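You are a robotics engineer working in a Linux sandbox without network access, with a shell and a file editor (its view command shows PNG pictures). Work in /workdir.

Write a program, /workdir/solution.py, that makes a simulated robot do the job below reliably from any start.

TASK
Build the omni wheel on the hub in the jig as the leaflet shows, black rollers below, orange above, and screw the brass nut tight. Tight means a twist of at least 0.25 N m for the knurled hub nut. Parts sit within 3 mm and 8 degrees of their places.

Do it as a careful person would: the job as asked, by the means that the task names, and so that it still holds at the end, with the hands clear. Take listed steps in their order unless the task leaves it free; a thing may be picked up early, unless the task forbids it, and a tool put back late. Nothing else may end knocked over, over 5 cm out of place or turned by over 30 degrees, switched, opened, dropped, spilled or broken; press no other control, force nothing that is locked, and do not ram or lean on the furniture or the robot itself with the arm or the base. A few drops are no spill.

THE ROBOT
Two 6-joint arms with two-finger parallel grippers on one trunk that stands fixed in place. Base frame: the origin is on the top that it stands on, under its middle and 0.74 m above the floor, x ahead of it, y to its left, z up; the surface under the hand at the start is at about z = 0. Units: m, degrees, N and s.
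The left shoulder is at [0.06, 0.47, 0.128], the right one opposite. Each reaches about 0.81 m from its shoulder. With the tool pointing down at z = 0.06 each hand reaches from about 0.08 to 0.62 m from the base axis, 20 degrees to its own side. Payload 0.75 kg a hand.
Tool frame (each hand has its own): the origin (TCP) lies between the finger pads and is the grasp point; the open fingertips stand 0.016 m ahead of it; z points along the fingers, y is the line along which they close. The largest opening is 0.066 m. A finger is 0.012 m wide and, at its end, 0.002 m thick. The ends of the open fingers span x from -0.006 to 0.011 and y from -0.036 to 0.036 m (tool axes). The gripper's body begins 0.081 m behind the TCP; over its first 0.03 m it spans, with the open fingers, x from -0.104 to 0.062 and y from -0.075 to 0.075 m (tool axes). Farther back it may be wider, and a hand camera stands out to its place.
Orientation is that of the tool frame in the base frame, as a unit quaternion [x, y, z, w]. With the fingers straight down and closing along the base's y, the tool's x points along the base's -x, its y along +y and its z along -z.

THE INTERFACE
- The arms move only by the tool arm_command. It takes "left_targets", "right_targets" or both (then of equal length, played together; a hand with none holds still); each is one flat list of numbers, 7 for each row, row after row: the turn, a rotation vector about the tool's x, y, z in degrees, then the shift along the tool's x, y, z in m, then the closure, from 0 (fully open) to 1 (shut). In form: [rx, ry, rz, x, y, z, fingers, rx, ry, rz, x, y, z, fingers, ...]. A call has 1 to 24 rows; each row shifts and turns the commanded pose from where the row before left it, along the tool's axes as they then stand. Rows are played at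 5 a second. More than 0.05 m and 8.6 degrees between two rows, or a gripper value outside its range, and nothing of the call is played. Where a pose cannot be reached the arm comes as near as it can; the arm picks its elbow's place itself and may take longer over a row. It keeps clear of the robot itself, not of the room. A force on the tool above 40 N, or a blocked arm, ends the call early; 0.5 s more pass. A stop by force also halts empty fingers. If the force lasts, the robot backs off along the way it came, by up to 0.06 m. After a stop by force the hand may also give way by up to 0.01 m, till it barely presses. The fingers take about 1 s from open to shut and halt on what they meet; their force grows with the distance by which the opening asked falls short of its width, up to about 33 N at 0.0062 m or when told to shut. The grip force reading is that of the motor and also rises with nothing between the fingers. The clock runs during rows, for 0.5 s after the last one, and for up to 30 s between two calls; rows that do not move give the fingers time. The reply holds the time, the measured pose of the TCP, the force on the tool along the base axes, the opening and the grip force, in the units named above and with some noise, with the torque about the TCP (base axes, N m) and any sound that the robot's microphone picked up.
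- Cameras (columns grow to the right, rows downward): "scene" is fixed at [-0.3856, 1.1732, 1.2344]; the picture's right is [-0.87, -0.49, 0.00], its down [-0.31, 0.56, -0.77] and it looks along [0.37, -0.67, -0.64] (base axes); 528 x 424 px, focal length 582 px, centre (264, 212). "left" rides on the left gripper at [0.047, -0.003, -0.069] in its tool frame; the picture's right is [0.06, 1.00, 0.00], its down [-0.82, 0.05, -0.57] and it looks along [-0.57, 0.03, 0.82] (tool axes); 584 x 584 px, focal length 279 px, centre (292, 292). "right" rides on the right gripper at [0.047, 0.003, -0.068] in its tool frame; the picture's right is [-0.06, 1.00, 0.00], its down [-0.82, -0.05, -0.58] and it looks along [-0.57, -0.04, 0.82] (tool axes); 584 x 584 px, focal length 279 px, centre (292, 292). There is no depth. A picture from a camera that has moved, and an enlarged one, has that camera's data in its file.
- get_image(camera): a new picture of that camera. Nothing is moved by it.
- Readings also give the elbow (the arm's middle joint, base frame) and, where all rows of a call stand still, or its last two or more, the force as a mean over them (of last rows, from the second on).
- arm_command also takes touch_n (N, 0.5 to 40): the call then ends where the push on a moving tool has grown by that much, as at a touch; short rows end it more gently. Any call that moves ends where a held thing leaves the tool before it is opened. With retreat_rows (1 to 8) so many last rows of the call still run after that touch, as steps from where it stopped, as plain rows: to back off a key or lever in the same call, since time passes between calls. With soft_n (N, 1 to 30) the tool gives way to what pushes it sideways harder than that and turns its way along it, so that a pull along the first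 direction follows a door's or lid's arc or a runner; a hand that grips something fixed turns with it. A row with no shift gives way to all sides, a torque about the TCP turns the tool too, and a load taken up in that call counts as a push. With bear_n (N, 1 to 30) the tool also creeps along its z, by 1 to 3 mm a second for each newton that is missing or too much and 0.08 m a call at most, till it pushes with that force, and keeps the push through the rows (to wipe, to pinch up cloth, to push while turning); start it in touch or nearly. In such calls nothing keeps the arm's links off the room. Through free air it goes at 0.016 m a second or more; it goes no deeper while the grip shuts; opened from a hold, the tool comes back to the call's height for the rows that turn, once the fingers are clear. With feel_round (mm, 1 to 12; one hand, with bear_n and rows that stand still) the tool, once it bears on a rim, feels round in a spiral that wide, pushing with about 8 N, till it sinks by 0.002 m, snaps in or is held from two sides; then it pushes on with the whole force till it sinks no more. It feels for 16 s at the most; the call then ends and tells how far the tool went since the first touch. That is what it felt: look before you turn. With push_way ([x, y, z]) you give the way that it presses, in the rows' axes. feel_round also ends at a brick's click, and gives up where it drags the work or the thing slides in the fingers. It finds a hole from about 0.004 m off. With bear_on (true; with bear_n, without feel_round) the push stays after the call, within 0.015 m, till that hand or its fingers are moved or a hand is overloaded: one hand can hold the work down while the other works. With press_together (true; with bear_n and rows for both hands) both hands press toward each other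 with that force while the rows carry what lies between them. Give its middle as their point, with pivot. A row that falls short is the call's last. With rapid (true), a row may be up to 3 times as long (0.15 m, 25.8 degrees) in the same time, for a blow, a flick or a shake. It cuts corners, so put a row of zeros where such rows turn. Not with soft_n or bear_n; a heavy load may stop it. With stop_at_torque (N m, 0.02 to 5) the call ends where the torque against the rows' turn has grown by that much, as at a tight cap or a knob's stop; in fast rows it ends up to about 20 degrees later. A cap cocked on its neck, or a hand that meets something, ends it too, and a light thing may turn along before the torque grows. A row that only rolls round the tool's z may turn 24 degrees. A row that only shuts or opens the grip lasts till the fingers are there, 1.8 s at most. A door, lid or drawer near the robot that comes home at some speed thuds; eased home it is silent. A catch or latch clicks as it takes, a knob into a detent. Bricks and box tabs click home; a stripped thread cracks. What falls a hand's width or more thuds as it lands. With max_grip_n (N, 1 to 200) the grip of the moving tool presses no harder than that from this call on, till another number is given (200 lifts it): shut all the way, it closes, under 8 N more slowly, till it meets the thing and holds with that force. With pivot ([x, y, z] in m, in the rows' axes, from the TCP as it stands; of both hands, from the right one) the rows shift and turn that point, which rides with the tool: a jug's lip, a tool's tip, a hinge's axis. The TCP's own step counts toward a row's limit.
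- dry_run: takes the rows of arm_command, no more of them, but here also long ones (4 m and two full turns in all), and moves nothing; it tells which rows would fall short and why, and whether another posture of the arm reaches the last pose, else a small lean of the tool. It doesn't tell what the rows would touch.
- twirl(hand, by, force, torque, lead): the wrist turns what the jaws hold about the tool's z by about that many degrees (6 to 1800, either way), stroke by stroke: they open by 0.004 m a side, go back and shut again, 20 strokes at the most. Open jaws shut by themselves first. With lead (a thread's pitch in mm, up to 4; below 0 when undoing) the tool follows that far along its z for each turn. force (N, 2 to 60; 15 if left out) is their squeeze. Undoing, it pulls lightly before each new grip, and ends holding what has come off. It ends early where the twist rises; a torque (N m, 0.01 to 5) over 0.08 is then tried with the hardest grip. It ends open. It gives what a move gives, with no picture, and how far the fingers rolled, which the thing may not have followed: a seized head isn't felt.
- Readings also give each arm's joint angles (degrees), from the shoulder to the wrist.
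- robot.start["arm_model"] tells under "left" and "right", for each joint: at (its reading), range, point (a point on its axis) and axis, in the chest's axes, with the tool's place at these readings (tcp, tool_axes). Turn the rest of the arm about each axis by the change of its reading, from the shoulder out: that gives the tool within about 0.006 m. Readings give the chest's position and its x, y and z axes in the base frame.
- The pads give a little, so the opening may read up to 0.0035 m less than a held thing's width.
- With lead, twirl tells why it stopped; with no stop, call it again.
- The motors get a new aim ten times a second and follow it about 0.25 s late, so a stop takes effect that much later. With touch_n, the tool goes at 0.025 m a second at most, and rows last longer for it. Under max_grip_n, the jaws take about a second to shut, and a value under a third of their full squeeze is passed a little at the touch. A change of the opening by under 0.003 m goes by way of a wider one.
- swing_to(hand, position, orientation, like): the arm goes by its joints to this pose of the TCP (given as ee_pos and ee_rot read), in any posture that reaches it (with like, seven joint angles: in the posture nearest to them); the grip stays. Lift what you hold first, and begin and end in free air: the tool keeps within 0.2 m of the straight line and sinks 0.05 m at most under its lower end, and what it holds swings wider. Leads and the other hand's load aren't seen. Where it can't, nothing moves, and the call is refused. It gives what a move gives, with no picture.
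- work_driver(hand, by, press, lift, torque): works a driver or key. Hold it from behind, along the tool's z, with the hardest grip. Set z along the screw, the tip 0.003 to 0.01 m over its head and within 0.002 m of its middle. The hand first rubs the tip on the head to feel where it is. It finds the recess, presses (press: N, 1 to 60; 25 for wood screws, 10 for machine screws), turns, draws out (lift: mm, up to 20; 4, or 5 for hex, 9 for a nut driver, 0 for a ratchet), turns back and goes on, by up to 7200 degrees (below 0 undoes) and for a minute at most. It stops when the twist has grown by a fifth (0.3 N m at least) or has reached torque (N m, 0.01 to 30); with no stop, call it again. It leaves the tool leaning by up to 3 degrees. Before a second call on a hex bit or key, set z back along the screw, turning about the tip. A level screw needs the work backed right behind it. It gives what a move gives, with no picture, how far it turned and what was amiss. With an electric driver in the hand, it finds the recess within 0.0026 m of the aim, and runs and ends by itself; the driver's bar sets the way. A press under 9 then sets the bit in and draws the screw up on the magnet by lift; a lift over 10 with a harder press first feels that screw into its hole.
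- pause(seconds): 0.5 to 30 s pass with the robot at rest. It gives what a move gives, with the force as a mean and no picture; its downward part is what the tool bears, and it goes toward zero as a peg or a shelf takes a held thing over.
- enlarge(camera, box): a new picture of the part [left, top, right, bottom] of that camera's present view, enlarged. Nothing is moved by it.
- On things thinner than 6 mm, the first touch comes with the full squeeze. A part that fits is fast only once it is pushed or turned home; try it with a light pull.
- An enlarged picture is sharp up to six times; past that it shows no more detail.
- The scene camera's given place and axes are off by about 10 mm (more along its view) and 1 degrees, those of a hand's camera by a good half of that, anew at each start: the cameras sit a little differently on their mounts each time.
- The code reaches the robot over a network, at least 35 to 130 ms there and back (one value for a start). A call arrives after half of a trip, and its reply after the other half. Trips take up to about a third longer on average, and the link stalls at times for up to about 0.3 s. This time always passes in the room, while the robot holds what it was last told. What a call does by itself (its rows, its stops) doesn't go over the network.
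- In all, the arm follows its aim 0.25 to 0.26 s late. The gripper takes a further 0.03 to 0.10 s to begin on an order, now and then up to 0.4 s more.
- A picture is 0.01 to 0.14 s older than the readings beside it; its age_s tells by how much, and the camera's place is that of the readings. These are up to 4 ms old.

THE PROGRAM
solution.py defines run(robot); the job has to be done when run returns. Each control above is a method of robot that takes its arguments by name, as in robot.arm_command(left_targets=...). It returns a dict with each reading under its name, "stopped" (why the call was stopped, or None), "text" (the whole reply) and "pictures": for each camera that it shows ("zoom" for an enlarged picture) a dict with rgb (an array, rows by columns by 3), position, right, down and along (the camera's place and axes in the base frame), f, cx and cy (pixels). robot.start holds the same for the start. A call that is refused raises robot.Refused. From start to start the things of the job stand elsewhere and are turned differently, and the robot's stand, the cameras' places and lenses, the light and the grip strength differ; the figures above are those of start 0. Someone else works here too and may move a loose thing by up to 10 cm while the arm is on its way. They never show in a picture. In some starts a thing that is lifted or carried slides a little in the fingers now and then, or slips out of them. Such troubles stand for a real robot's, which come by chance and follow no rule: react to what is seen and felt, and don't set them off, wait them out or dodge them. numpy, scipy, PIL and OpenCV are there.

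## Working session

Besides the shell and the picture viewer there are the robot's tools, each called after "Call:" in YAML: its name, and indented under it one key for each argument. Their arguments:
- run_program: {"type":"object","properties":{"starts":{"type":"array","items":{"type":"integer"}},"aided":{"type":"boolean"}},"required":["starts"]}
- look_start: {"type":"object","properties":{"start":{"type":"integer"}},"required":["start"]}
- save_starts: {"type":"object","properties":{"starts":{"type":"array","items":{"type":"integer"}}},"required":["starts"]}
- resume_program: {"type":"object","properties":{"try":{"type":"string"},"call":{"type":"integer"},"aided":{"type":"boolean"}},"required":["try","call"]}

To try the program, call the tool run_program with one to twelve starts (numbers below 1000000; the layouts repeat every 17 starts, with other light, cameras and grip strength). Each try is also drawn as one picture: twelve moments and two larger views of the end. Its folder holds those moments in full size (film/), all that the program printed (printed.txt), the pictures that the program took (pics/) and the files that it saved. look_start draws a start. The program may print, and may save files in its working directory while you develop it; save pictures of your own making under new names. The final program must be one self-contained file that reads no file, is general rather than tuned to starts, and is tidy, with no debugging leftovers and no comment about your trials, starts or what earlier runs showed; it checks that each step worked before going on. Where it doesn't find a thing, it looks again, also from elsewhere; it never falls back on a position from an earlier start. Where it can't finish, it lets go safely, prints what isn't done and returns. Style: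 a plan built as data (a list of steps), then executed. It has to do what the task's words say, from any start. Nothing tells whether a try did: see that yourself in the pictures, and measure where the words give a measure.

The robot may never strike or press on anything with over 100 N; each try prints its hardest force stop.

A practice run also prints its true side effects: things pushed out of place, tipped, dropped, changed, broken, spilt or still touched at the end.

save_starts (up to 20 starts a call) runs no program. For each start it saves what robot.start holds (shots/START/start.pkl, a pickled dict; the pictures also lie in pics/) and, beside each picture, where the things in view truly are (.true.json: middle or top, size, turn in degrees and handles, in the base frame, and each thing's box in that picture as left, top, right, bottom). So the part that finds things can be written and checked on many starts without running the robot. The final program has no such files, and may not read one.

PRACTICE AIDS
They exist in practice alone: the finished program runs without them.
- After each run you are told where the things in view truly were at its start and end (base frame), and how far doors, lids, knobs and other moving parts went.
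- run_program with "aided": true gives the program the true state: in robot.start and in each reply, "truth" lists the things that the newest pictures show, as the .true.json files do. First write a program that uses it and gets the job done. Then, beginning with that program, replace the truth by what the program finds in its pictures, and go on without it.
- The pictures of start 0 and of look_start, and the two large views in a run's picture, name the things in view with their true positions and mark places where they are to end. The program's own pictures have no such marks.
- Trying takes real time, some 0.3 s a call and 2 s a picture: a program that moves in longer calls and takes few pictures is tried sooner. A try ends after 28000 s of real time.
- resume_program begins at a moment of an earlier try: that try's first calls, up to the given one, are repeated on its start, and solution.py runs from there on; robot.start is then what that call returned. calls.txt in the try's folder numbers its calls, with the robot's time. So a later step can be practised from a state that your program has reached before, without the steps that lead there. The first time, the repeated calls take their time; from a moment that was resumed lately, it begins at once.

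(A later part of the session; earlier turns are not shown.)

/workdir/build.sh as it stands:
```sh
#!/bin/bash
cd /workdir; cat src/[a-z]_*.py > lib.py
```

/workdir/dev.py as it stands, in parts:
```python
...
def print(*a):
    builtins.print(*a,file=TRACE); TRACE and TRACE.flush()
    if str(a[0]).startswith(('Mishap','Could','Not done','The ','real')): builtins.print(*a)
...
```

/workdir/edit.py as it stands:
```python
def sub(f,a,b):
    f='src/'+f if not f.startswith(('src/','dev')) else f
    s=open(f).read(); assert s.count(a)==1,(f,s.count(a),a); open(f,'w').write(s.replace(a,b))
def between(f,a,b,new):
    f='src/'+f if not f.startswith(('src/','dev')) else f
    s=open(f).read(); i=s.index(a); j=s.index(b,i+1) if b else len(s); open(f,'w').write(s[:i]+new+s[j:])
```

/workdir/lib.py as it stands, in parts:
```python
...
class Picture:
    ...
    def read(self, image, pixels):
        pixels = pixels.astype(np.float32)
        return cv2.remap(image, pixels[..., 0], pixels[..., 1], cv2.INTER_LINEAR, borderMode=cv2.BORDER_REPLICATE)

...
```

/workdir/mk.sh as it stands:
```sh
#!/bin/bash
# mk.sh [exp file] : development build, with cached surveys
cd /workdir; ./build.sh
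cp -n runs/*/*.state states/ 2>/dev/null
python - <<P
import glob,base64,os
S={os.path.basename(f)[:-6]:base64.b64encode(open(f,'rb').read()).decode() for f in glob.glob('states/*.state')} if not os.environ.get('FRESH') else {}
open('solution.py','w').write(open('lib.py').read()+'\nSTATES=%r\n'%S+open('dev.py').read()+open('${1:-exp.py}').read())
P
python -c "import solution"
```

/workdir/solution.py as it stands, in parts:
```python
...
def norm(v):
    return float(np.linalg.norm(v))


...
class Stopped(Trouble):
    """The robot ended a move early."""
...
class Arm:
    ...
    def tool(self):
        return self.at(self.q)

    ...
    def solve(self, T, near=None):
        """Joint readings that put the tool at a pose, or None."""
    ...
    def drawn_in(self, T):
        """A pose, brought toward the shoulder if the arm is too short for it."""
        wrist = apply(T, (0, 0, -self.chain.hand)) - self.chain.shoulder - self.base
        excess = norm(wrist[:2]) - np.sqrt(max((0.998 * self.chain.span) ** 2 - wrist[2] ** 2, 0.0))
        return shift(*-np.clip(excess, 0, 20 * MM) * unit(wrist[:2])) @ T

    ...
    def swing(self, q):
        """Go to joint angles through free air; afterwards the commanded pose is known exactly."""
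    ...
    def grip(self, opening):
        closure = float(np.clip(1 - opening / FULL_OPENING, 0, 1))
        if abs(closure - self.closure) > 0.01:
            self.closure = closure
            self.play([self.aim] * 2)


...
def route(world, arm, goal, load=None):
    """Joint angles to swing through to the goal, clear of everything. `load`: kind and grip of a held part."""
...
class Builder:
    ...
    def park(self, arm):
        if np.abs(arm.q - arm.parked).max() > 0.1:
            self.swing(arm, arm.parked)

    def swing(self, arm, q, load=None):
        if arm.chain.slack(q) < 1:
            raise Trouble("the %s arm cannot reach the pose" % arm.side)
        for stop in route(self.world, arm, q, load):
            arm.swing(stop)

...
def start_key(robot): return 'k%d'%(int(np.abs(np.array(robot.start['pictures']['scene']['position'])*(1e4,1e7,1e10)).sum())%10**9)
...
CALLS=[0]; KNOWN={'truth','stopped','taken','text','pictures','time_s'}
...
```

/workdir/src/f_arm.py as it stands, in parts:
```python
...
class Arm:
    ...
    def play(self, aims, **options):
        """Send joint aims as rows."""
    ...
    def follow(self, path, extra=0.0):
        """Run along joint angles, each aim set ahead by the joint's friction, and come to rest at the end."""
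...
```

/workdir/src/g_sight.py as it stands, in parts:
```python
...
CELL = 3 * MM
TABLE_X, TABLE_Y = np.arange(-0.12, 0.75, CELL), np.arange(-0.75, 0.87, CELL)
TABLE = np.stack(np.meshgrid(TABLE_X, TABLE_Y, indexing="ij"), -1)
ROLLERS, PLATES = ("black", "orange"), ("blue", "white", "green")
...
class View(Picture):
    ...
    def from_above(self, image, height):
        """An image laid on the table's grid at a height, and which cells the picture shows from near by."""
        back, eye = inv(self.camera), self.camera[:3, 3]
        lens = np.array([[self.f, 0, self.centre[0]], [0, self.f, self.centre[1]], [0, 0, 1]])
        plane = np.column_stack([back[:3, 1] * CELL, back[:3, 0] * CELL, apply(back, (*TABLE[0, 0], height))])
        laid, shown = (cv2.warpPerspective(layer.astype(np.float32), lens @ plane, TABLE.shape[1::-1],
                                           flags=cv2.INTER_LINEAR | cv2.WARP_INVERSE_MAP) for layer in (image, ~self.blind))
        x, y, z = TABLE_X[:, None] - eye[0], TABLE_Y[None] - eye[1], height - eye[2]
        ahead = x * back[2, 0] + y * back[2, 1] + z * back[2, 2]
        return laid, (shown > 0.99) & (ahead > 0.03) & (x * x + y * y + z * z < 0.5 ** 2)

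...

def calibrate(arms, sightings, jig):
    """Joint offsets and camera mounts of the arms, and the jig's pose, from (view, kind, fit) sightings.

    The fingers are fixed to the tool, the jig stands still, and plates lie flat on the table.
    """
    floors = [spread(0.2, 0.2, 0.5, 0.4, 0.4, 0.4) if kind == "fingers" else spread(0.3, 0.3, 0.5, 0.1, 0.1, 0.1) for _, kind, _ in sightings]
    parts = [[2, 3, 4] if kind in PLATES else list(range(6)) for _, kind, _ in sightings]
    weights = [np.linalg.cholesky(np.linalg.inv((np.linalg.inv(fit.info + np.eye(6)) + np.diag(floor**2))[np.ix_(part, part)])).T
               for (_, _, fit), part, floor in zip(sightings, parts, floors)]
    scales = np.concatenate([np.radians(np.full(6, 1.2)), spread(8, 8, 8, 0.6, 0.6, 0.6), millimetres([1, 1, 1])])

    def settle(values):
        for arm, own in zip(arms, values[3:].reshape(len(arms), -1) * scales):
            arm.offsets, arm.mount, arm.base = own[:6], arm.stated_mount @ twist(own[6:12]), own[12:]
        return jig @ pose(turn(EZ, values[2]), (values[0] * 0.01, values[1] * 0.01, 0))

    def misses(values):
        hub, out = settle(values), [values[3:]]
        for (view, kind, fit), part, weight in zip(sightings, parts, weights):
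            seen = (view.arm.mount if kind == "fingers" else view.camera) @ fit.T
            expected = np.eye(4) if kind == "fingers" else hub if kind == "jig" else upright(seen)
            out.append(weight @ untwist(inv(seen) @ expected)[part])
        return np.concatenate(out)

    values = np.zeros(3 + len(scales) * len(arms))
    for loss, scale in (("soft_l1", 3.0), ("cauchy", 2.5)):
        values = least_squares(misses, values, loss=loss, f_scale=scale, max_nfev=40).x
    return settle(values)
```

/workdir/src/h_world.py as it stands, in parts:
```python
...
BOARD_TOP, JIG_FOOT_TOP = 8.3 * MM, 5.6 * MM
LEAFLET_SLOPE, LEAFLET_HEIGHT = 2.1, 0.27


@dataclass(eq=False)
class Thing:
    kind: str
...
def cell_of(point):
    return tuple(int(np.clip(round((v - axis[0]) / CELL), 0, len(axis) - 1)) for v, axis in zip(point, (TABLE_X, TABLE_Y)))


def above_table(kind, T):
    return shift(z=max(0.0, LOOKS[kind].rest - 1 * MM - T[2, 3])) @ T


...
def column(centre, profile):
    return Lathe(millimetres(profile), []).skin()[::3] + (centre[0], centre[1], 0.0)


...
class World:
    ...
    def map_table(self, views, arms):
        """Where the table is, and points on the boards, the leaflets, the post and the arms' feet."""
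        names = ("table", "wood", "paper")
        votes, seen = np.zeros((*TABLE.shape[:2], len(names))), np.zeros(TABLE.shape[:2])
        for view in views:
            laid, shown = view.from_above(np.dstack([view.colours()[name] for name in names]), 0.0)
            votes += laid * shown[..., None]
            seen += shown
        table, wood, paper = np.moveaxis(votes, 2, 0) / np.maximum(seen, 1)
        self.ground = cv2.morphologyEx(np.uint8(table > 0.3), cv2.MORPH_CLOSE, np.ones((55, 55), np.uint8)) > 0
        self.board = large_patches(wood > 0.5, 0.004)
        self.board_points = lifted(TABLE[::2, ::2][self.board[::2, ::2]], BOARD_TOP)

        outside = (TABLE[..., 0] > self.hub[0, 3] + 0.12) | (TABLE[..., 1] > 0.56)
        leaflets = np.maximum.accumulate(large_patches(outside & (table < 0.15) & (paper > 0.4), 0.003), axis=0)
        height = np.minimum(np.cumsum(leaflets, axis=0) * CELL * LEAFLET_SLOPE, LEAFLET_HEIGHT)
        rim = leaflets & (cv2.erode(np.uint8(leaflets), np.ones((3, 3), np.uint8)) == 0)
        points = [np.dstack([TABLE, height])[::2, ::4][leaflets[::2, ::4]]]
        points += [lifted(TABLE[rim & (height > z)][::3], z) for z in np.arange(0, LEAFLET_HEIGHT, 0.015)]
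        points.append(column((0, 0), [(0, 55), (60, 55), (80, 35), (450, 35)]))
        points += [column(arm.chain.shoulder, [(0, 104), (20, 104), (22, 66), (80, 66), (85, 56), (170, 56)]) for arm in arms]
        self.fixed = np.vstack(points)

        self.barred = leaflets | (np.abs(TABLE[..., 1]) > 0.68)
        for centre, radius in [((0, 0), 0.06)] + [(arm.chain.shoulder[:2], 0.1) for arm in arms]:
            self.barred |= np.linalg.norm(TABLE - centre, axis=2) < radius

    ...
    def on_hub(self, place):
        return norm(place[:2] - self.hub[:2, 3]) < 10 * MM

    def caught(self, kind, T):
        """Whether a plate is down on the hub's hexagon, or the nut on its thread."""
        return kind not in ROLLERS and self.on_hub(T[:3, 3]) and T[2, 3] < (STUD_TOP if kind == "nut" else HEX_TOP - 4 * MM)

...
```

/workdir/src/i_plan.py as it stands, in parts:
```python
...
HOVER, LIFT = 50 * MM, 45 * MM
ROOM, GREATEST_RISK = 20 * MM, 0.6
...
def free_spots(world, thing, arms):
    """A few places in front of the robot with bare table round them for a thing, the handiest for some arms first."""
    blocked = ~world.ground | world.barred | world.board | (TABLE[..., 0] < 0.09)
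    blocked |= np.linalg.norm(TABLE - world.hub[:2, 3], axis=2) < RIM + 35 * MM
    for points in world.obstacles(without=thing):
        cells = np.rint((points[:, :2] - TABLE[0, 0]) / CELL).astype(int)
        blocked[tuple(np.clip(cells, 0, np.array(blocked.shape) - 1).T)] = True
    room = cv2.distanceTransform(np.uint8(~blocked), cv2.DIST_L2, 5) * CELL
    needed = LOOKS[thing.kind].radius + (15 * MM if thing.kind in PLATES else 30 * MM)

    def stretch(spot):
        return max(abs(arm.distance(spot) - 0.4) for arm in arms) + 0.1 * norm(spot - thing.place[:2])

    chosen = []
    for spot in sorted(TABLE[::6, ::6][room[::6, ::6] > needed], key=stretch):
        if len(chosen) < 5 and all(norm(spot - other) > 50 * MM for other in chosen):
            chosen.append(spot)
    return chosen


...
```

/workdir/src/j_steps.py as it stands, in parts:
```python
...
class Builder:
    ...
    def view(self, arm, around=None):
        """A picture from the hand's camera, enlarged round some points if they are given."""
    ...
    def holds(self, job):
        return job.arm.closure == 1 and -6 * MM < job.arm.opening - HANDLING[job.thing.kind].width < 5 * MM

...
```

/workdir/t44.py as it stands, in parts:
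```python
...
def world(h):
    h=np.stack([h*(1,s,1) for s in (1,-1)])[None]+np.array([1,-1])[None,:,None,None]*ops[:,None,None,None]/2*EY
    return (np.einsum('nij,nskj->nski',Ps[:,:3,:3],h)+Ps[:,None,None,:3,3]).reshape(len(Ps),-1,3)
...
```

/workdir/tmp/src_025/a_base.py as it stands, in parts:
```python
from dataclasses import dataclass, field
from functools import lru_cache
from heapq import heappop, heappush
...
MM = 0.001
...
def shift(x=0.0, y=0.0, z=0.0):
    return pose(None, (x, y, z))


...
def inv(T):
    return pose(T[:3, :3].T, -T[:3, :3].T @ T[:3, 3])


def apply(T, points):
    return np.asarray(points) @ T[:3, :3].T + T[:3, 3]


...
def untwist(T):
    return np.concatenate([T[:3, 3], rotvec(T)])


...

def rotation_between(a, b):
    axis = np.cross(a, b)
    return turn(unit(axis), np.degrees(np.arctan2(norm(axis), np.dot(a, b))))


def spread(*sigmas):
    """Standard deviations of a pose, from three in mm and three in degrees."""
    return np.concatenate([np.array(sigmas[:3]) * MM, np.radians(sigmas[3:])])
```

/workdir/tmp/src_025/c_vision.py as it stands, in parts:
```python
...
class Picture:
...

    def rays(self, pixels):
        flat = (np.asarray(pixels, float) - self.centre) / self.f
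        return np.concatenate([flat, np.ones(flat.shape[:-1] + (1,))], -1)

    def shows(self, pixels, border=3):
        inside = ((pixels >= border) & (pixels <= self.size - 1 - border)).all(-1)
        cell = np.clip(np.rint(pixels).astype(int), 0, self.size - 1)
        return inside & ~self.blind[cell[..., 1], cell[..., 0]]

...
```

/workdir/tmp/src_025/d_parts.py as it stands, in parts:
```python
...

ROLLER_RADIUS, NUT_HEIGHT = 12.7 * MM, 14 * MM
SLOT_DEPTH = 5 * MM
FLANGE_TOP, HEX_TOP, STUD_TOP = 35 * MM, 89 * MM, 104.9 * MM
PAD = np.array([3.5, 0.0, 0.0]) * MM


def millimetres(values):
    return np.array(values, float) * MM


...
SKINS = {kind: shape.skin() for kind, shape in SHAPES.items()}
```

View /workdir/runs/031_start12/film.png

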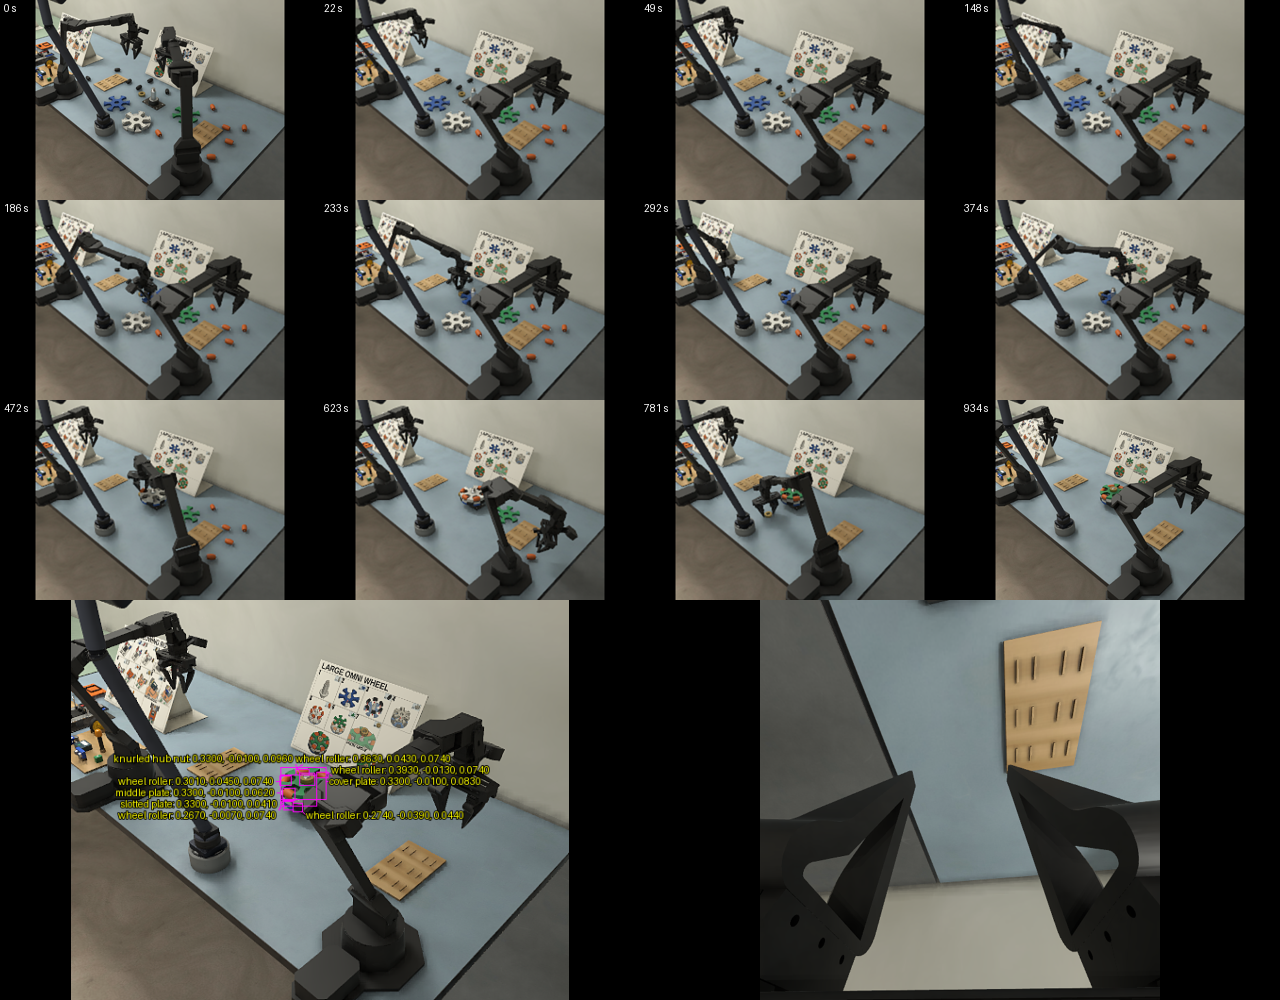

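```bash
cd /workdir; tail -42 runs/031_start13/trace.txt | cut -c1-260; tail -14 runs/031_start13/calls.txt | cut -c1-200
```

```text
   judge v104 green [-0.6  0.1 -0.1  0.1  0.1  0.1] 0.83 0.83 0.77 OK
SEAT nut left cost 11 from [451.2  39.2   0.4] lean 1/0 v105 call 335 t991
    m v106 (-0.9 0.3 38.7) 0.5deg s0.84/0.87 Fz1 [ 0.3  0.1  0.5 -0.2  0.6  0. ]
    m v107 (0.6 -0.8 23.6) 0.7deg s0.77/0.88 Fz-1 [ 0.3  0.1  0.4 -0.4  1.1 -0. ]
     roll 300 q6 -151 T 0.01 [-0.7, 0.5, 1.1] 0.0401
   judge v108 nut [-0.2 -0.2  9.4 -0.   0.  -0.1] 0.77 0.78 0.89 OK
   nut v109 h8.6 s0.86/0.90
     roll 300 q6 -149 T 0.07 [-5.2, 7.0, -0.3] 0.0402
   nut v110 h6.5 s0.88/0.90
     roll 300 q6 -150 T 0.02 [4.0, -3.7, 3.6] 0.0402
   nut v111 h4.3 s0.87/0.91
     roll 300 q6 -151 T 0.04 [1.5, -0.4, 1.5] 0.0403
   nut v112 h2.2 s0.86/0.90
     roll 300 q6 -151 T 0.07 [-3.7, 5.9, -0.4] 0.0403
   nut v113 h0.1 s0.87/0.89
     roll 1.5 q6 119 T 0.02 [6.3, -6.7, 2.2] 0.0404
     roll 1.5 q6 118 T 0.03 [5.0, -7.4, 2.2] 0.0404
     roll 1.5 q6 116 T 0.00 [4.3, -6.4, 1.5] 0.0404
     roll 1.5 q6 115 T 0.00 [5.3, -6.0, 1.6] 0.0404
     roll 1.5 q6 113 T 0.02 [4.6, -6.1, 1.8] 0.0404
     roll 1.5 q6 112 T -0.02 [4.4, -5.7, 1.7] 0.0404
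     roll 1.5 q6 111 T 0.01 [5.2, -7.3, 2.1] 0.0404
     roll 1.5 q6 109 T 0.04 [4.6, -6.0, 2.0] 0.0404
     roll 1.5 q6 107 T 0.04 [5.2, -6.4, 1.9] 0.0404
     roll 1.5 q6 106 T 0.02 [5.0, -5.2, 1.2] 0.0404
     roll 1.5 q6 104 T 0.06 [-5.3, 5.8, 0.0] 0.0404
   nut v114 h-0.1 s0.87/0.89
  HEARD call 408 [('stopped in row 19 (left hand)', 'the torque grew by the amount asked; the commanded pose is now the measured one')]
     roll 300 q6 27 T -0.22 [-1.4, 2.9, 0.3] 0.0409
   nut v115 h-0.8 s0.86/0.90
     roll 1.5 q6 109 T 0.08 [2.0, -0.6, 0.5] 0.0401
     roll 1.5 q6 107 T 0.09 [1.9, -2.8, 1.9] 0.0401
     roll 1.5 q6 106 T 0.22 [-0.9, -0.5, 1.7] 0.0401
     roll 1.5 q6 105 T 0.35 [3.4, -6.4, 4.2] 0.0401
     roll 1.5 q6 104 T 0.40 [5.3, -7.8, 5.3] 0.0401
     roll 1.5 q6 103 T 0.48 [3.6, -6.4, 3.2] 0.0401
     roll 1.5 q6 102 T 0.53 [4.5, -6.3, 3.9] 0.0401
  HEARD call 422 [('left hand out of reach, approached as far as the arm can', "row 1 (row 1: the arm can't take that pose from this posture; short by 0.0 m and 3.0 degrees)")]
   nut v116 h-0.9 s0.88/0.90
The nut is down and took a twist of 0.53 N m.
The wheel is built and the nut is tight.
real 1364 s
413 811.7 s arm_command
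414 813.1 s arm_command
415 813.8 s arm_command
416 814.6 s arm_command
417 815.4 s arm_command
418 816.2 s arm_command
419 816.9 s arm_command
420 817.7 s arm_command
421 818.5 s arm_command
422 820.3 s arm_command
423 822.3 s arm_command
424 823.7 s swing_to
425 823.8 s get_image
426 827.4 s swing_to
```

```bash
cd /workdir; cp -r src tmp/src_031; cat edit.py; python - <<'P'
import ast,re,collections
src=open('lib.py').read(); tree=ast.parse(src)
uses=collections.Counter(n.id for n in ast.walk(tree) if isinstance(n,ast.Name) and isinstance(n.ctx,ast.Load))
uses+=collections.Counter(n.attr for n in ast.walk(tree) if isinstance(n,ast.Attribute) and isinstance(n.ctx,ast.Load))
defs=set()
for n in ast.walk(tree):
    if isinstance(n,(ast.FunctionDef,ast.ClassDef)): defs.add(n.name)
    if isinstance(n,ast.Name) and isinstance(n.ctx,ast.Store): defs.add(n.id)
    if isinstance(n,ast.Attribute) and isinstance(n.ctx,ast.Store): defs.add(n.attr)
    if isinstance(n,ast.alias): defs.add(n.asname or n.name)
print([d for d in defs if not uses[d]])
for f in ast.walk(tree):
    if isinstance(f,ast.FunctionDef):
        loads={n.id for n in ast.walk(f) if isinstance(n,ast.Name) and isinstance(n.ctx,ast.Load)}
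        st={n.id for n in ast.walk(f) if isinstance(n,ast.Name) and isinstance(n.ctx,ast.Store)}|{a.arg for a in f.args.args}
        u=st-loads-{'_','self'}
        if u: print(f.name,u)
P
python -m pyflakes lib.py 2>&1 | head; awk 'length>120{print FILENAME":"FNR": "$0}' src/*.py; grep -n "extra" src/f_arm.py src/j_steps.py
```

```text
def sub(f,a,b):
    f='src/'+f if not f.startswith(('src/','dev')) else f
    s=open(f).read(); assert s.count(a)==1,(f,s.count(a),a); open(f,'w').write(s.replace(a,b))
def between(f,a,b,new):
    f='src/'+f if not f.startswith(('src/','dev')) else f
    s=open(f).read(); i=s.index(a); j=s.index(b,i+1) if b else len(s); open(f,'w').write(s[:i]+new+s[j:])
['NUT_HEIGHT', '_', 'PAD', 'rotation_between', 'rays']
edges {'eye'}
hides {'eye'}
python3.13: No module named pyflakes
src/g_sight.py:73:                                            flags=cv2.INTER_LINEAR | cv2.WARP_INVERSE_MAP) for layer in (image, ~self.blind))
src/g_sight.py:232:     floors = [spread(0.2, 0.2, 0.5, 0.4, 0.4, 0.4) if kind == "fingers" else spread(0.3, 0.3, 0.5, 0.1, 0.1, 0.1) for _, kind, _ in sightings]
src/g_sight.py:234:     weights = [np.linalg.cholesky(np.linalg.inv((np.linalg.inv(fit.info + np.eye(6)) + np.diag(floor**2))[np.ix_(part, part)])).T
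src/h_world.py:24:     return tuple(int(np.clip(round((v - axis[0]) / CELL), 0, len(axis) - 1)) for v, axis in zip(point, (TABLE_X, TABLE_Y)))
src/h_world.py:46:     return np.maximum(np.hypot(points[:, 0], points[:, 1]) - radius, np.maximum(low - points[:, 2], points[:, 2] - high))
src/h_world.py:82:         points += [column(arm.chain.shoulder, [(0, 104), (20, 104), (22, 66), (80, 66), (85, 56), (170, 56)]) for arm in arms]
src/h_world.py:100:                 (soft if thing.kind in ROLLERS and thing in self.loose else hard).append(apply(thing.T, SKINS[thing.kind]))
src/h_world.py:122:         return kind not in ROLLERS and self.on_hub(T[:3, 3]) and T[2, 3] < (STUD_TOP if kind == "nut" else HEX_TOP - 4 * MM)
src/h_world.py:147:                     thing.T, thing.score, thing.seen_from = above_table(thing.kind, view.camera @ fit.T), fit.score, distance
src/i_plan.py:60:     """How an arm holds a part at some place: its pose, turned to suit, the tool's, and the shift that lifts it clear."""
src/i_plan.py:109:         way, ends = [tool @ shift(z=-back) for back in millimetres([0, 6, 20])], [tool @ shift(z=-HOVER), shift(*rise) @ tool]
src/i_plan.py:253:             wanted = min(ROOM, *(end - 0.3 * abs(end) + 0.3 * MM * away for end, away in ((first, k), (last, count - k))))
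src/j_steps.py:227:         if self.holds(job) and thing not in self.world.loose and not self.world.caught(thing.kind, arm.tool @ inv(job.held)):
src/f_arm.py:131:    def follow(self, path, extra=0.0):
src/f_arm.py:139:            aims.append(mark + (forward + backward) / 2 + way * ((forward - backward) / 2 + extra))
src/f_arm.py:140:        self.play(aims + aims[-1:] + [aims[-1] - way * (0.75 * (forward - backward) / 2 + extra)])
```

```bash
cd /workdir; python - <<'P'
from edit import *
sub('a_base.py','from dataclasses import dataclass, field\n','''"""Build the omni wheel on the hub in the jig, and screw its nut tight.

Both hands look over the table. Edge models of the parts, fitted to those pictures, calibrate the arms and give a map.
Then the plan at the end of this file is carried out: each part is looked at before it is taken, lined up with its seat
by sight while it is held, and looked at again once it is let go.
"""
from dataclasses import dataclass, field
''')
between('a_base.py','def rotation_between','def spread','')
between('c_vision.py','    def rays','    def shows','')
sub('d_parts.py','ROLLER_RADIUS, NUT_HEIGHT = 12.7 * MM, 14 * MM\nSLOT_DEPTH = 5 * MM\n','ROLLER_RADIUS, SLOT_DEPTH = 12.7 * MM, 5 * MM\n')
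sub('d_parts.py','PAD = np.array([3.5, 0.0, 0.0]) * MM\n','')
sub('f_arm.py','def follow(self, path, extra=0.0):','def follow(self, path):')
sub('f_arm.py','way * ((forward - backward) / 2 + extra))\n        self.play(aims + aims[-1:] + [aims[-1] - way * (0.75 * (forward - backward) / 2 + extra)])',
    'way * (forward - backward) / 2)\n        self.play(aims + aims[-1:] + [aims[-1] - 0.75 * way * (forward - backward) / 2])')
sub('g_sight.py','''        laid, shown = (cv2.warpPerspective(layer.astype(np.float32), lens @ plane, TABLE.shape[1::-1],
                                           flags=cv2.INTER_LINEAR | cv2.WARP_INVERSE_MAP) for layer in (image, ~self.blind))
''','''        laid, shown = (cv2.warpPerspective(layer.astype(np.float32), lens @ plane, TABLE.shape[1::-1],
                                           flags=cv2.INTER_LINEAR | cv2.WARP_INVERSE_MAP)
                       for layer in (image, ~self.blind))
''')
sub('g_sight.py','''def calibrate(arms, sightings, jig):''','''def weighing(kind, fit):
    """The matrix that turns a sighting's miss into standard deviations. Of a plate only height and tilt count."""
    least = spread(0.2, 0.2, 0.5, 0.4, 0.4, 0.4) if kind == "fingers" else spread(0.3, 0.3, 0.5, 0.1, 0.1, 0.1)
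    counted = np.eye(6)[2:5] if kind in PLATES else np.eye(6)
    covariance = counted @ (np.linalg.inv(fit.info + np.eye(6)) + np.diag(least ** 2)) @ counted.T
    return np.linalg.cholesky(np.linalg.inv(covariance)).T @ counted


def calibrate(arms, sightings, jig):''')
between('g_sight.py','    floors = [spread','    scales = ','    weights = [weighing(kind, fit) for _, kind, fit in sightings]\n')
sub('g_sight.py','for (view, kind, fit), part, weight in zip(sightings, parts, weights):','for (view, kind, fit), weight in zip(sightings, weights):')
sub('g_sight.py','untwist(inv(seen) @ expected)[part])','untwist(inv(seen) @ expected))')
sub('h_world.py','''    return tuple(int(np.clip(round((v - axis[0]) / CELL), 0, len(axis) - 1)) for v, axis in zip(point, (TABLE_X, TABLE_Y)))
''','''    """The index of a point's cell in the table's grid, or the indices of several points' cells."""
    cell = np.rint((np.asarray(point)[..., :2] - TABLE[0, 0]) / CELL).astype(int)
    return tuple(np.clip(cell, 0, np.array(TABLE.shape[:2]) - 1).T)
''')
sub('i_plan.py','''        cells = np.rint((points[:, :2] - TABLE[0, 0]) / CELL).astype(int)
        blocked[tuple(np.clip(cells, 0, np.array(blocked.shape) - 1).T)] = True
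''','''        blocked[cell_of(points)] = True
''')
sub('h_world.py','''    return np.maximum(np.hypot(points[:, 0], points[:, 1]) - radius, np.maximum(low - points[:, 2], points[:, 2] - high))
''','''    x, y, z = points.T
    return np.maximum.reduce([np.hypot(x, y) - radius, low - z, z - high])
''')
sub('h_world.py','''LEAFLET_SLOPE, LEAFLET_HEIGHT = 2.1, 0.27
''','''LEAFLET_SLOPE, LEAFLET_HEIGHT = 2.1, 0.27
# Heights and radii (mm) of the post between the arms, and of an arm's foot.
POST = ((0, 55), (60, 55), (80, 35), (450, 35))
ARM_FOOT = ((0, 104), (20, 104), (22, 66), (80, 66), (85, 56), (170, 56))
''')
between('h_world.py','        points.append(column((0, 0)','        self.fixed =','        points += [column((0, 0), POST), *(column(arm.chain.shoulder, ARM_FOOT) for arm in arms)]\n')
sub('h_world.py','''                (soft if thing.kind in ROLLERS and thing in self.loose else hard).append(apply(thing.T, SKINS[thing.kind]))
''','''                yields = thing.kind in ROLLERS and thing in self.loose
                (soft if yields else hard).append(apply(thing.T, SKINS[thing.kind]))
''')
sub('h_world.py','''        return kind not in ROLLERS and self.on_hub(T[:3, 3]) and T[2, 3] < (STUD_TOP if kind == "nut" else HEX_TOP - 4 * MM)
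''','''        free_above = STUD_TOP if kind == "nut" else HEX_TOP - 4 * MM
        return kind not in ROLLERS and self.on_hub(T[:3, 3]) and T[2, 3] < free_above
''')
sub('h_world.py','''                    thing.T, thing.score, thing.seen_from = above_table(thing.kind, view.camera @ fit.T), fit.score, distance
''','''                    thing.T = above_table(thing.kind, view.camera @ fit.T)
                    thing.score, thing.seen_from = fit.score, distance
''')
sub('i_plan.py','''"""How an arm holds a part at some place: its pose, turned to suit, the tool's, and the shift that lifts it clear."""''',
 '''"""How a part is held at some place: its pose, turned to suit, the tool's, and the shift that lifts it clear."""''')
sub('i_plan.py','''        way, ends = [tool @ shift(z=-back) for back in millimetres([0, 6, 20])], [tool @ shift(z=-HOVER), shift(*rise) @ tool]
''','''        way = [tool @ shift(z=-back) for back in millimetres([0, 6, 20])]
        ends = [tool @ shift(z=-HOVER), shift(*rise) @ tool]
''')
sub('i_plan.py','''            wanted = min(ROOM, *(end - 0.3 * abs(end) + 0.3 * MM * away for end, away in ((first, k), (last, count - k))))
''','''            ends = (first, k), (last, count - k)
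            wanted = min(ROOM, *(end - 0.3 * abs(end) + 0.3 * MM * away for end, away in ends))
''')
sub('j_steps.py','''        if self.holds(job) and thing not in self.world.loose and not self.world.caught(thing.kind, arm.tool @ inv(job.held)):
''','''        carried = self.holds(job) and thing not in self.world.loose
        if carried and not self.world.caught(thing.kind, arm.tool @ inv(job.held)):
''')
P
./build.sh; awk 'length>120{print FILENAME":"FNR": "$0}' src/*.py; python -c "import lib"; cat t31.py; cat t47.py | head -40
```

```text
from t30 import *
import zlib
def builder(run):
    d=glob.glob('runs/%s*'%run)[0]; k=int(d.split('start')[1]); 
    st=pickle.load(open('shots/%d/start.pkl'%k,'rb'))
    class R: start=st
    b=Builder(R)
    key='k%d'%(int(np.abs(np.array(st['pictures']['scene']['position'])*(1e4,1e7,1e10)).sum())%10**9)
    f=(glob.glob(d+'/*.state')+['states/%s.state'%key])[0]
    dd,loose,built,cal=pickle.loads(zlib.decompress(open(f,'rb').read()))
    b.world=w=World.__new__(World); vars(w).update(dd); w.loose=[Thing(**t) for t in loose]; w.built=[Thing(**t) for t in built]
    for a,c in zip(b.arms,cal): a.offsets,a.mount,a.base=c
    return b
if __name__=='__main__':
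    M=pickle.load(open('runs/019_start3/moves.pkl','rb'))
    for k,m in enumerate(M):
        if abs(m[3][0,3]-0.56)<0.06 and abs(m[3][1,3]+0.15)<0.06 or (abs(m[3][0,3]-0.15)<0.06 and abs(m[3][1,3])<0.06 and k>40): print(k,m[0],m[2][:3,3]*1000,m[3][:3,3]*1000,np.degrees(m[4]).round(),m[5],m[6])
from t31 import *
import time
b=builder('019_start0'); w=b.world; w.loose=[]; w.board_points=w.board_points[:0]
cases=[(9,.187,.488,33,0),(7,.041,-.338,131,0),(0,.102,-.344,133,0),(5,.067,.336,-48,0),(16,.095,.341,-66,0),(14,.124,-.345,70,0),(1,.122,.339,-15,0),(11,.185,-.38,121,0),(12,.206,-.492,-48,0),(4,.21,-.441,94,24),(4,.21,-.441,94,-24),(13,.191,.545,72,0),(12,.225,.485,81,0)]
for kind,seats in LAYERS:
  if kind=='orange':
    opts=seat_options(w,b.arms,kind,w.hub@seats[5])
    for L,x,y,yaw,tilt in cases:
        t=time.time(); th=Thing(kind,pose(turn(EZ,yaw)@turn(EY,tilt),(x,y,0.0127+0.005*bool(tilt)))); w.loose=[th]
        j=best_job(w,b.arms,[th],opts)
        if not j: print(L,None); continue
        g=[k for k,(c,gr) in enumerate(HANDLING[kind].all_grips) if gr is j.grip]
        print(L,j.arm.side,'seat' if j.to_seat else 'relay','cost %.0f grip'%j.cost,g,'lean %.0f open %.0f foot %.1f'%(np.degrees(np.arccos(-j.take.tool[2,2])),j.take.opening/MM,foot_gap(j.arm,j.take.tool,j.take.opening)/MM),np.degrees(j.arm.solve(j.take.tool)).round(),'%.1fs'%(time.time()-t))
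  w.built+=[Thing(kind,w.hub@s) for s in seats[:5 if kind=='orange' else 6]]
```

```bash
cd /workdir; export OMP_NUM_THREADS=1 OPENBLAS_NUM_THREADS=1; python t47.py 2>&1 | cut -c1-140 | head -14; grep -H "Mishap\|Could\|thud\|sound" runs/0[23]*/trace.txt | cut -c1-170 | sed 's/runs\///; s/\/trace.txt//' | tail -70
```

```text
9 left relay cost 18 grip [8] lean 32 open 37 foot 9.0 [-20.   0. 143.   7.  68.  10.] 4.5s
7 right relay cost 21 grip [8] lean 32 open 37 foot 10.4 [115.   1. 142. -13.  68. -12.] 3.2s
0 right relay cost 30 grip [8] lean 32 open 32 foot 7.6 [ 98.  -1. 146. -19.  67. -29.] 4.2s
5 left seat cost 25 grip [5] lean 25 open 32 foot 8.7 [ 77.  -6. 147.   7.  63.  27.] 1.2s
16 left seat cost 11 grip [3] lean 16 open 37 foot 10.9 [ 72. -13. 151.   2.  57.   7.] 0.4s
14 right relay cost 8 grip [3] lean 16 open 37 foot 25.2 [ 66. -11. 149.  -5.  59.  -5.] 1.0s
1 left relay cost 21 grip [8] lean 32 open 37 foot 7.2 [ 43.   0. 143.  15.  66.  19.] 3.2s
11 right relay cost 25 grip [1] lean 14 open 32 foot 6.3 [ 45. -11. 149. -10.  57. -75.] 2.8s
12 right relay cost 14 grip [7] lean 20 open 37 foot 11.1 [-21.  -7. 146.   6.  60.  18.] 3.1s
4 right seat cost 33 grip [0] lean 25 open 32 foot 9.2 [ 37.  -9. 149. -23.  61. -46.] 0.2s
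4 right relay cost 16 grip [0] lean 30 open 37 foot 7.3 [-12.  -4. 146.  14.  65.  57.] 2.3s
13 left seat cost 25 grip [5] lean 25 open 37 foot 7.3 [-40.  -4. 144.   8.  63.  29.] 1.6s
12 left seat cost 7 grip [0] lean 6 open 37 foot 14.0 [ -4. -16. 152.  -2.  50.  80.] 0.1s
025_start18:Mishap: the wheel is not seen in its place
025_start18:Mishap: the wheel is not seen in its place
025_start21:Mishap: the black part is not seen in the fingers
025_start21:Mishap: the black part is not where it was
025_start21:Mishap: the black part is not where it was
025_start21:Mishap: the black part is not where it was
025_start21:Mishap: the orange part is not in the fingers
025_start21:Mishap: the orange part is not in the fingers
025_start21:Mishap: the orange part is not in the fingers
025_start21:Mishap: the orange part is not in the fingers
025_start21:Mishap: the orange part is not in the fingers
025_start21:Mishap: the orange part is not in the fingers
025_start21:Mishap: the orange part is not in the fingers
025_start21:Mishap: the orange part is not in the fingers
025_start21:Mishap: the orange part is not in the fingers
025_start21:Mishap: the orange part is not in the fingers
025_start21:Could not put in the orange roller (6 of 6): the orange part could not be put in.
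025_start21:Mishap: the orange part is not in the fingers
025_start21:Mishap: the orange part is not in the fingers
025_start21:Mishap: the orange part is not in the fingers
025_start21:Mishap: the orange part is not in the fingers
025_start21:Mishap: the orange part is not in the fingers
025_start21:Mishap: the orange part is not in the fingers
025_start21:Mishap: the orange part is not in the fingers
025_start21:Mishap: the orange part is not in the fingers
025_start21:Could not put in the orange roller (6 of 6): the orange part could not be put in.
025_start21:Mishap: the orange part is not in the fingers
025_start21:Mishap: the orange part is not in the fingers
025_start21:Mishap: the orange part is not in the fingers
025_start21:Mishap: the orange part is not in the fingers
025_start21:Mishap: the orange part is not in the fingers
025_start21:Mishap: the orange part is not in the fingers
025_start21:Mishap: the orange part is not in the fingers
025_start21:Mishap: the orange part is not in the fingers
025_start21:Could not put in the orange roller (6 of 6): the orange part could not be put in.
025_start24:Mishap: the orange part is not in the fingers
025_start24:Mishap: the orange part is not in the fingers
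025_start24:Mishap: the orange part is not in the fingers
025_start24:Mishap: the orange part is not in the fingers
025_start24:Mishap: the orange part is not in the fingers
025_start24:Mishap: the orange part is not in the fingers
025_start24:Mishap: the orange part cannot be taken as planned
025_start24:Mishap: the orange part is not in the fingers
025_start24:Could not put in the orange roller (6 of 6): the orange part could not be put in.
025_start24:Mishap: the orange part is not in the fingers
025_start24:Mishap: the orange part is not in the fingers
025_start24:Mishap: the orange part is not in the fingers
025_start24:Mishap: the orange part is not in the fingers
025_start24:Mishap: the orange part is not in the fingers
025_start24:Mishap: the orange part is not in the fingers
025_start24:Mishap: the orange part cannot be taken as planned
025_start24:Mishap: the orange part is not in the fingers
025_start24:Could not put in the orange roller (6 of 6): the orange part could not be put in.
025_start24:Mishap: the orange part is not in the fingers
025_start24:Mishap: the orange part is not in the fingers
025_start24:Mishap: the orange part is not in the fingers
025_start24:Mishap: the orange part is not in the fingers
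025_start24:Mishap: the orange part is not in the fingers
025_start24:Mishap: the orange part is not in the fingers
025_start24:Mishap: the orange part cannot be taken as planned
025_start24:Mishap: the orange part is not in the fingers
025_start24:Could not put in the orange roller (6 of 6): the orange part could not be put in.
025_start25:Mishap: the black part is not where it was
029_start21:Mishap: the black part is not where it was
029_start21:Mishap: the right arm cannot reach the pose
029_start21:Could not put in the orange roller (6 of 6): the right arm cannot reach the pose.
029_start24:Mishap: there is no clear way for the left arm
030_start11:Mishap: the orange part cannot be taken as planned
031_start13:Mishap: the white part is not where it was
031_start14:Mishap: the black part is not where it was
```

```bash
cd /workdir; grep -H "HEARD" runs/0[123]*/trace.txt | grep -v "torque grew" | sed 's/runs\///; s/\/trace.txt//' | cut -c1-200 | awk '!s[substr($0,1,14) substr($0,32,40)]++' | tail -30; echo; grep -H "Mishap" runs/01[5-9]*/trace.txt runs/02[0-4]*/trace.txt | sed 's/runs\///; s/\/trace.txt//' | cut -c1-120 | uniq -c | tail -40
```

```text
021_start4:  HEARD call 3 [("left joints allow a turn about the tool's z of", [170.0, -170.0])]
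021_start4:  HEARD call 7 [("right joints allow a turn about the tool's z of", [170.0, -170.0])]
021_start5:  HEARD call 3 [("left joints allow a turn about the tool's z of", [170.0, -170.0])]
021_start5:  HEARD call 7 [("right joints allow a turn about the tool's z of", [170.0, -170.0])]
021_start6:  HEARD call 3 [("left joints allow a turn about the tool's z of", [170.0, -170.0])]
021_start6:  HEARD call 7 [("right joints allow a turn about the tool's z of", [170.0, -170.0])]
021_start7:  HEARD call 3 [("left joints allow a turn about the tool's z of", [170.0, -170.0])]
021_start7:  HEARD call 7 [("right joints allow a turn about the tool's z of", [170.0, -170.0])]
021_start8:  HEARD call 3 [("left joints allow a turn about the tool's z of", [170.0, -170.0])]
021_start8:  HEARD call 7 [("right joints allow a turn about the tool's z of", [170.0, -170.0])]
022_start0:  HEARD call 221 [('right hand out of reach, approached as far as the arm can', "row 8 (row 8: the arm would meet the robot's body; short by 0.005 m and 0.0 degrees)")]
022_start0:  HEARD call 342 [('left hand out of reach, approached as far as the arm can', "row 1 (row 1: the arm can't take that pose from this posture; short by 0.0 m and 3.0 degrees)")]
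022_start2:  HEARD call 372 [('right hand out of reach, approached as far as the arm can', "row 1 (row 1: the arm can't take that pose from this posture; short by 0.0 m and 3.0 degrees)")]
023_start0:  HEARD call 1 [('truth', [{'name': 'slotted plate', 'centre': [0.216, 0.035, 0.006], 'size': [0.141, 0.147, 0.012], 'yaw': 178.0, 'tilt': 0, 'foot_top_z': [0.0, 0.012]}, {'name': 'middle p
023_start0:  HEARD call 10 [('truth', [{'name': 'slotted plate', 'centre': [0.215, 0.035, 0.149], 'size': [0.141, 0.147, 0.012], 'yaw': 177.0, 'tilt': 1, 'foot_top_z': [0.141, 0.156]}, {'name': 'middl
023_start0:  HEARD call 100 [('truth', [{'name': 'slotted plate', 'centre': [0.33, 0.04, 0.041], 'size': [0.141, 0.147, 0.012], 'yaw': 149.0, 'tilt': 0, 'foot_top_z': [0.035, 0.047]}, {'name': 'middle
023_start0:  HEARD call 155 [('left hand out of reach, approached as far as the arm can', "row 1 (row 1: the arm can't take that pose from this posture; short by 0.0 m and 4.0 degrees)"), ('truth', [{
023_start2:  HEARD call 1 [('truth', [{'name': 'slotted plate', 'centre': [0.221, 0.144, 0.006], 'size': [0.141, 0.147, 0.012], 'yaw': -94.0, 'tilt': 0, 'foot_top_z': [0.0, 0.012]}, {'name': 'middle p
023_start2:  HEARD call 10 [('truth', [{'name': 'slotted plate', 'centre': [0.329, -0.057, 0.135], 'size': [0.141, 0.147, 0.012], 'yaw': 31.0, 'tilt': 1, 'foot_top_z': [0.127, 0.142]}, {'name': 'middl
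023_start2:  HEARD call 100 [('truth', [{'name': 'slotted plate', 'centre': [0.33, -0.06, 0.041], 'size': [0.141, 0.147, 0.012], 'yaw': 29.0, 'tilt': 0, 'foot_top_z': [0.035, 0.047]}, {'name': 'middle
023_start2:  HEARD call 195 [('right hand out of reach, approached as far as the arm can', "row 1 (row 1: the arm can't take that pose from this posture; short by 0.0 m and 3.0 degrees)"), ('truth', [
023_start5:  HEARD call 1 [('truth', [{'name': 'slotted plate', 'centre': [0.213, 0.189, 0.006], 'size': [0.141, 0.147, 0.012], 'yaw': -171.0, 'tilt': 0, 'foot_top_z': [0.0, 0.012]}, {'name': 'middle 
023_start5:  HEARD call 10 [('truth', [{'name': 'slotted plate', 'centre': [0.328, 0.042, 0.133], 'size': [0.141, 0.147, 0.012], 'yaw': 150.0, 'tilt': 1, 'foot_top_z': [0.126, 0.14]}, {'name': 'middle
023_start5:  HEARD call 100 [('truth', [{'name': 'slotted plate', 'centre': [0.33, 0.04, 0.041], 'size': [0.141, 0.147, 0.012], 'yaw': 150.0, 'tilt': 0, 'foot_top_z': [0.035, 0.047]}, {'name': 'middle
023_start6:  HEARD call 1 [('truth', [{'name': 'slotted plate', 'centre': [0.378, 0.181, 0.006], 'size': [0.141, 0.147, 0.012], 'yaw': -105.0, 'tilt': 0, 'foot_top_z': [0.0, 0.012]}, {'name': 'middle 
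023_start6:  HEARD call 10 [('truth', [{'name': 'slotted plate', 'centre': [0.327, -0.008, 0.133], 'size': [0.141, 0.147, 0.012], 'yaw': 91.0, 'tilt': 0, 'foot_top_z': [0.127, 0.139]}, {'name': 'middl
023_start6:  HEARD call 100 [('truth', [{'name': 'slotted plate', 'centre': [0.33, -0.01, 0.041], 'size': [0.141, 0.147, 0.012], 'yaw': 89.0, 'tilt': 0, 'foot_top_z': [0.035, 0.047]}, {'name': 'middle
025_start21:  HEARD call 328 [('right hand out of reach, approached as far as the arm can', "row 1 (row 1: the arm would meet the robot's body; short by 0.004 m and 0.0 degrees)")]
025_start24:  HEARD call 274 [('right hand out of reach, approached as far as the arm can', "row 6 (row 6: the arm would meet the robot's body; short by 0.005 m and 0.0 degrees)")]
031_start13:  HEARD call 422 [('left hand out of reach, approached as far as the arm can', "row 1 (row 1: the arm can't take that pose from this posture; short by 0.0 m and 3.0 degrees)")]

      3 019_start2:Mishap: the nut part cannot be taken as planned
      1 019_start2:Mishap: the right arm was stopped: stopped in row 5 (right hand): the held thing left the tool; the commanded
      1 019_start2:Mishap: the right arm was stopped: stopped in row 7 (right hand): the held thing left the tool; the commanded
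      3 019_start3:Mishap: the right arm may not swing there: it found no way there; nothing moved
      2 019_start3:Mishap: there is no clear way for the left arm
      1 019_start3:Mishap: the left arm was stopped: stopped in row 7 (left hand): the held thing left the tool; the commanded p
      1 019_start3:Mishap: the left arm was stopped: stopped in row 5 (left hand): the held thing left the tool; the commanded p
      1 019_start3:Mishap: the left arm was stopped: stopped in row 7 (left hand): the held thing left the tool; the commanded p
      1 019_start3:Mishap: the left arm cannot reach the pose
      1 021_start1:Mishap: there is no clear way for the left arm
      1 021_start1:Mishap: the right arm was stopped: stopped (right hand): the held thing left the tool; the commanded pose is 
      6 021_start1:Mishap: there is no clear way for the right arm
      1 021_start2:Mishap: the black part is not where it was
      1 021_start3:Mishap: there is no clear way for the right arm
      1 022_start0:Mishap: the orange part is not in the fingers
     18 022_start5:Mishap: the wheel is not seen in its place
      6 023_start5:Mishap: the wheel is not seen in its place
```

```bash
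cd /workdir; FRESH=1 ./mk.sh; grep -B6 -A10 "cannot reach" runs/029_start21/trace.txt | cut -c1-170 | head -40; grep -B4 -A6 "no clear way" runs/029_start24/trace.txt | cut -c1-170
```

```text
   judge v77 orange [-0.3 -0.1  1.1  0.   0.3 -0.9] 0.80 0.80 0.90 OK
SEAT orange right cost 27 from [ 126.9 -326.8   13.8] lean 17/10 v78 call 265 t667
    m v79 (1.9 -3.4 30.3) 1.5deg s0.89/0.85 Fz-4 [-1.1  0.1  1.2  0.  -0.3  0.1]
    P v80 (0.3 1.4 6.4) 1.1deg s0.82/0.86 Fz-4 [-1.   0.1  1.2  0.  -0.3  0.2]
    P v81 (-0.4 0.6 3.8) 0.6deg s0.79/0.85 Fz3 [-1.1  0.1  1.3  0.  -0.4  0.1]
    P v82 (-0.6 -0.5 2.5) 0.5deg s0.77/0.88 Fz-4 [-1.3  0.2  1.5  0.  -0.6  0.2]
Mishap: the right arm cannot reach the pose
Could not put in the orange roller (6 of 6): the right arm cannot reach the pose.
   judge v83 orange [ 0.5  0.5  1.2 -0.1 -0.3 -0.1] 0.79 0.80 0.89 OK
   judge v84 orange [-0.4 -0.3  1.5 -0.  -0.2 -0. ] 0.71 0.72 0.79 OK
   judge v84 orange [ 0.2 -0.2  1.   0.1 -0.3  0.8] 0.74 0.75 0.80 OK
   judge v84 orange [ 0.3 -0.9  1.1  0.  -0.1 -0.2] 0.75 0.76 0.80 OK
   judge v84 orange [-1.   0.5  0.4  0.   0.2 -0.6] 0.78 0.80 0.79 OK
   judge v84 orange [ 0.5  0.4  0.5  0.1 -0.1 -1.2] 0.76 0.76 0.79 OK
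   judge v84 orange [ 1.   0.4  1.5  0.  -0.3 -0.1] 0.78 0.80 0.79 OK
SEAT green right cost 4 from [ 370.3 -186.8    1.6] lean 8/8 v85 call 290 t754
    m v86 (-4.9 -1.6 50.0) 0.7deg s0.82/0.70 Fz0 [ 1.3  0.3 -0.1 -0.   0.4 -0.6]
    m v87 (-0.5 -0.0 34.8) 0.2deg s0.84/0.70 Fz-1 [ 1.3  0.3 -0.1 -0.   0.4 -0.6]
    P v60 (-0.1 0.1 0.7) 0.9deg s0.74/0.82 Fz-1 [-1.   0.1 -0.8  0.  -0.5  0. ]
   judge v61 orange [-0.1  0.3  0.8 -0.   0.1 -0.3] 0.79 0.80 0.81 OK
RELAY orange right cost 46 from [  48.4 -337.5   12.9] lean 32/32 v62 call 222 t620
SEAT orange left cost 5 from [-120.     6.    12.7] lean 8/8 v64 call 237 t664
Mishap: there is no clear way for the left arm
SEAT orange left cost 14 from [-120.     6.    12.7] lean 16/16 v65 call 241 t705
    m v66 (-3.6 0.5 30.2) 1.6deg s0.88/0.81 Fz-2 [ 0.5 -0.1 -3.4 -0.1 -0.8  0.3]
    P v67 (-0.2 0.1 1.6) 0.4deg s0.88/0.85 Fz-3 [ 0.4 -0.1 -3.4 -0.1 -0.4  0.3]
   judge v68 orange [-0.3  0.   0.9  0.1  1.4  0.1] 0.80 0.85 0.88 OK
   judge v69 orange [ 0.7  0.1  1.3  0.1 -0.2 -0.3] 0.79 0.81 0.85 OK
   judge v69 orange [ 1.  -0.3  1.   0.  -0.3  0.8] 0.82 0.83 0.85 OK
```

```bash
cd /workdir; cat > exp_drop.py <<'P'

DROPPED=set(); _carry=Builder.carry
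def carry(self,job):
    kind,arm=job.thing.kind,job.arm
    if kind not in DROPPED and job.to_seat:
        DROPPED.add(kind)
        rng=np.random.default_rng(int(start_key(self.robot)[1:])+len(DROPPED))
        self.park([a for a in self.arms if a is not arm][0])
        stops=[arm.q]+route(self.world,arm,arm.solve(arm.drawn_in(shift(*job.put.rise)@job.put.part@job.held)),(kind,job.held))
        f=rng.uniform(0.0,0.85)*(len(stops)-1); k=int(f)
        for q in stops[1:k+1]: arm.swing(q)
        arm.swing(stops[k]+(f-k)*(stops[k+1]-stops[k]))
        print('TEST drop',kind,'at',(arm.tool@inv(job.held))[:3,3]/MM,'call',CALLS[0])
        arm.grip(arm.opening+10*MM); arm.grip(0.0)
        r=self.robot.get_image(camera='scene')
        for t in r.get('truth',[]):
            if norm(np.array(t['centre'])[:2]-arm.tool[:2,3])<0.13: print('     true',t['name'],t['centre'],t['yaw'],t.get('tilt'))
        raise Stopped('test drop of the %s part'%kind)
    _carry(self,job)
Builder.carry=carry
P
./mk.sh exp_drop.py; ls states | wc -l; ls -la solution.py
```

```text
18
-rw-r--r-- 1 agent agent 1187168 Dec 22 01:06 solution.py
```

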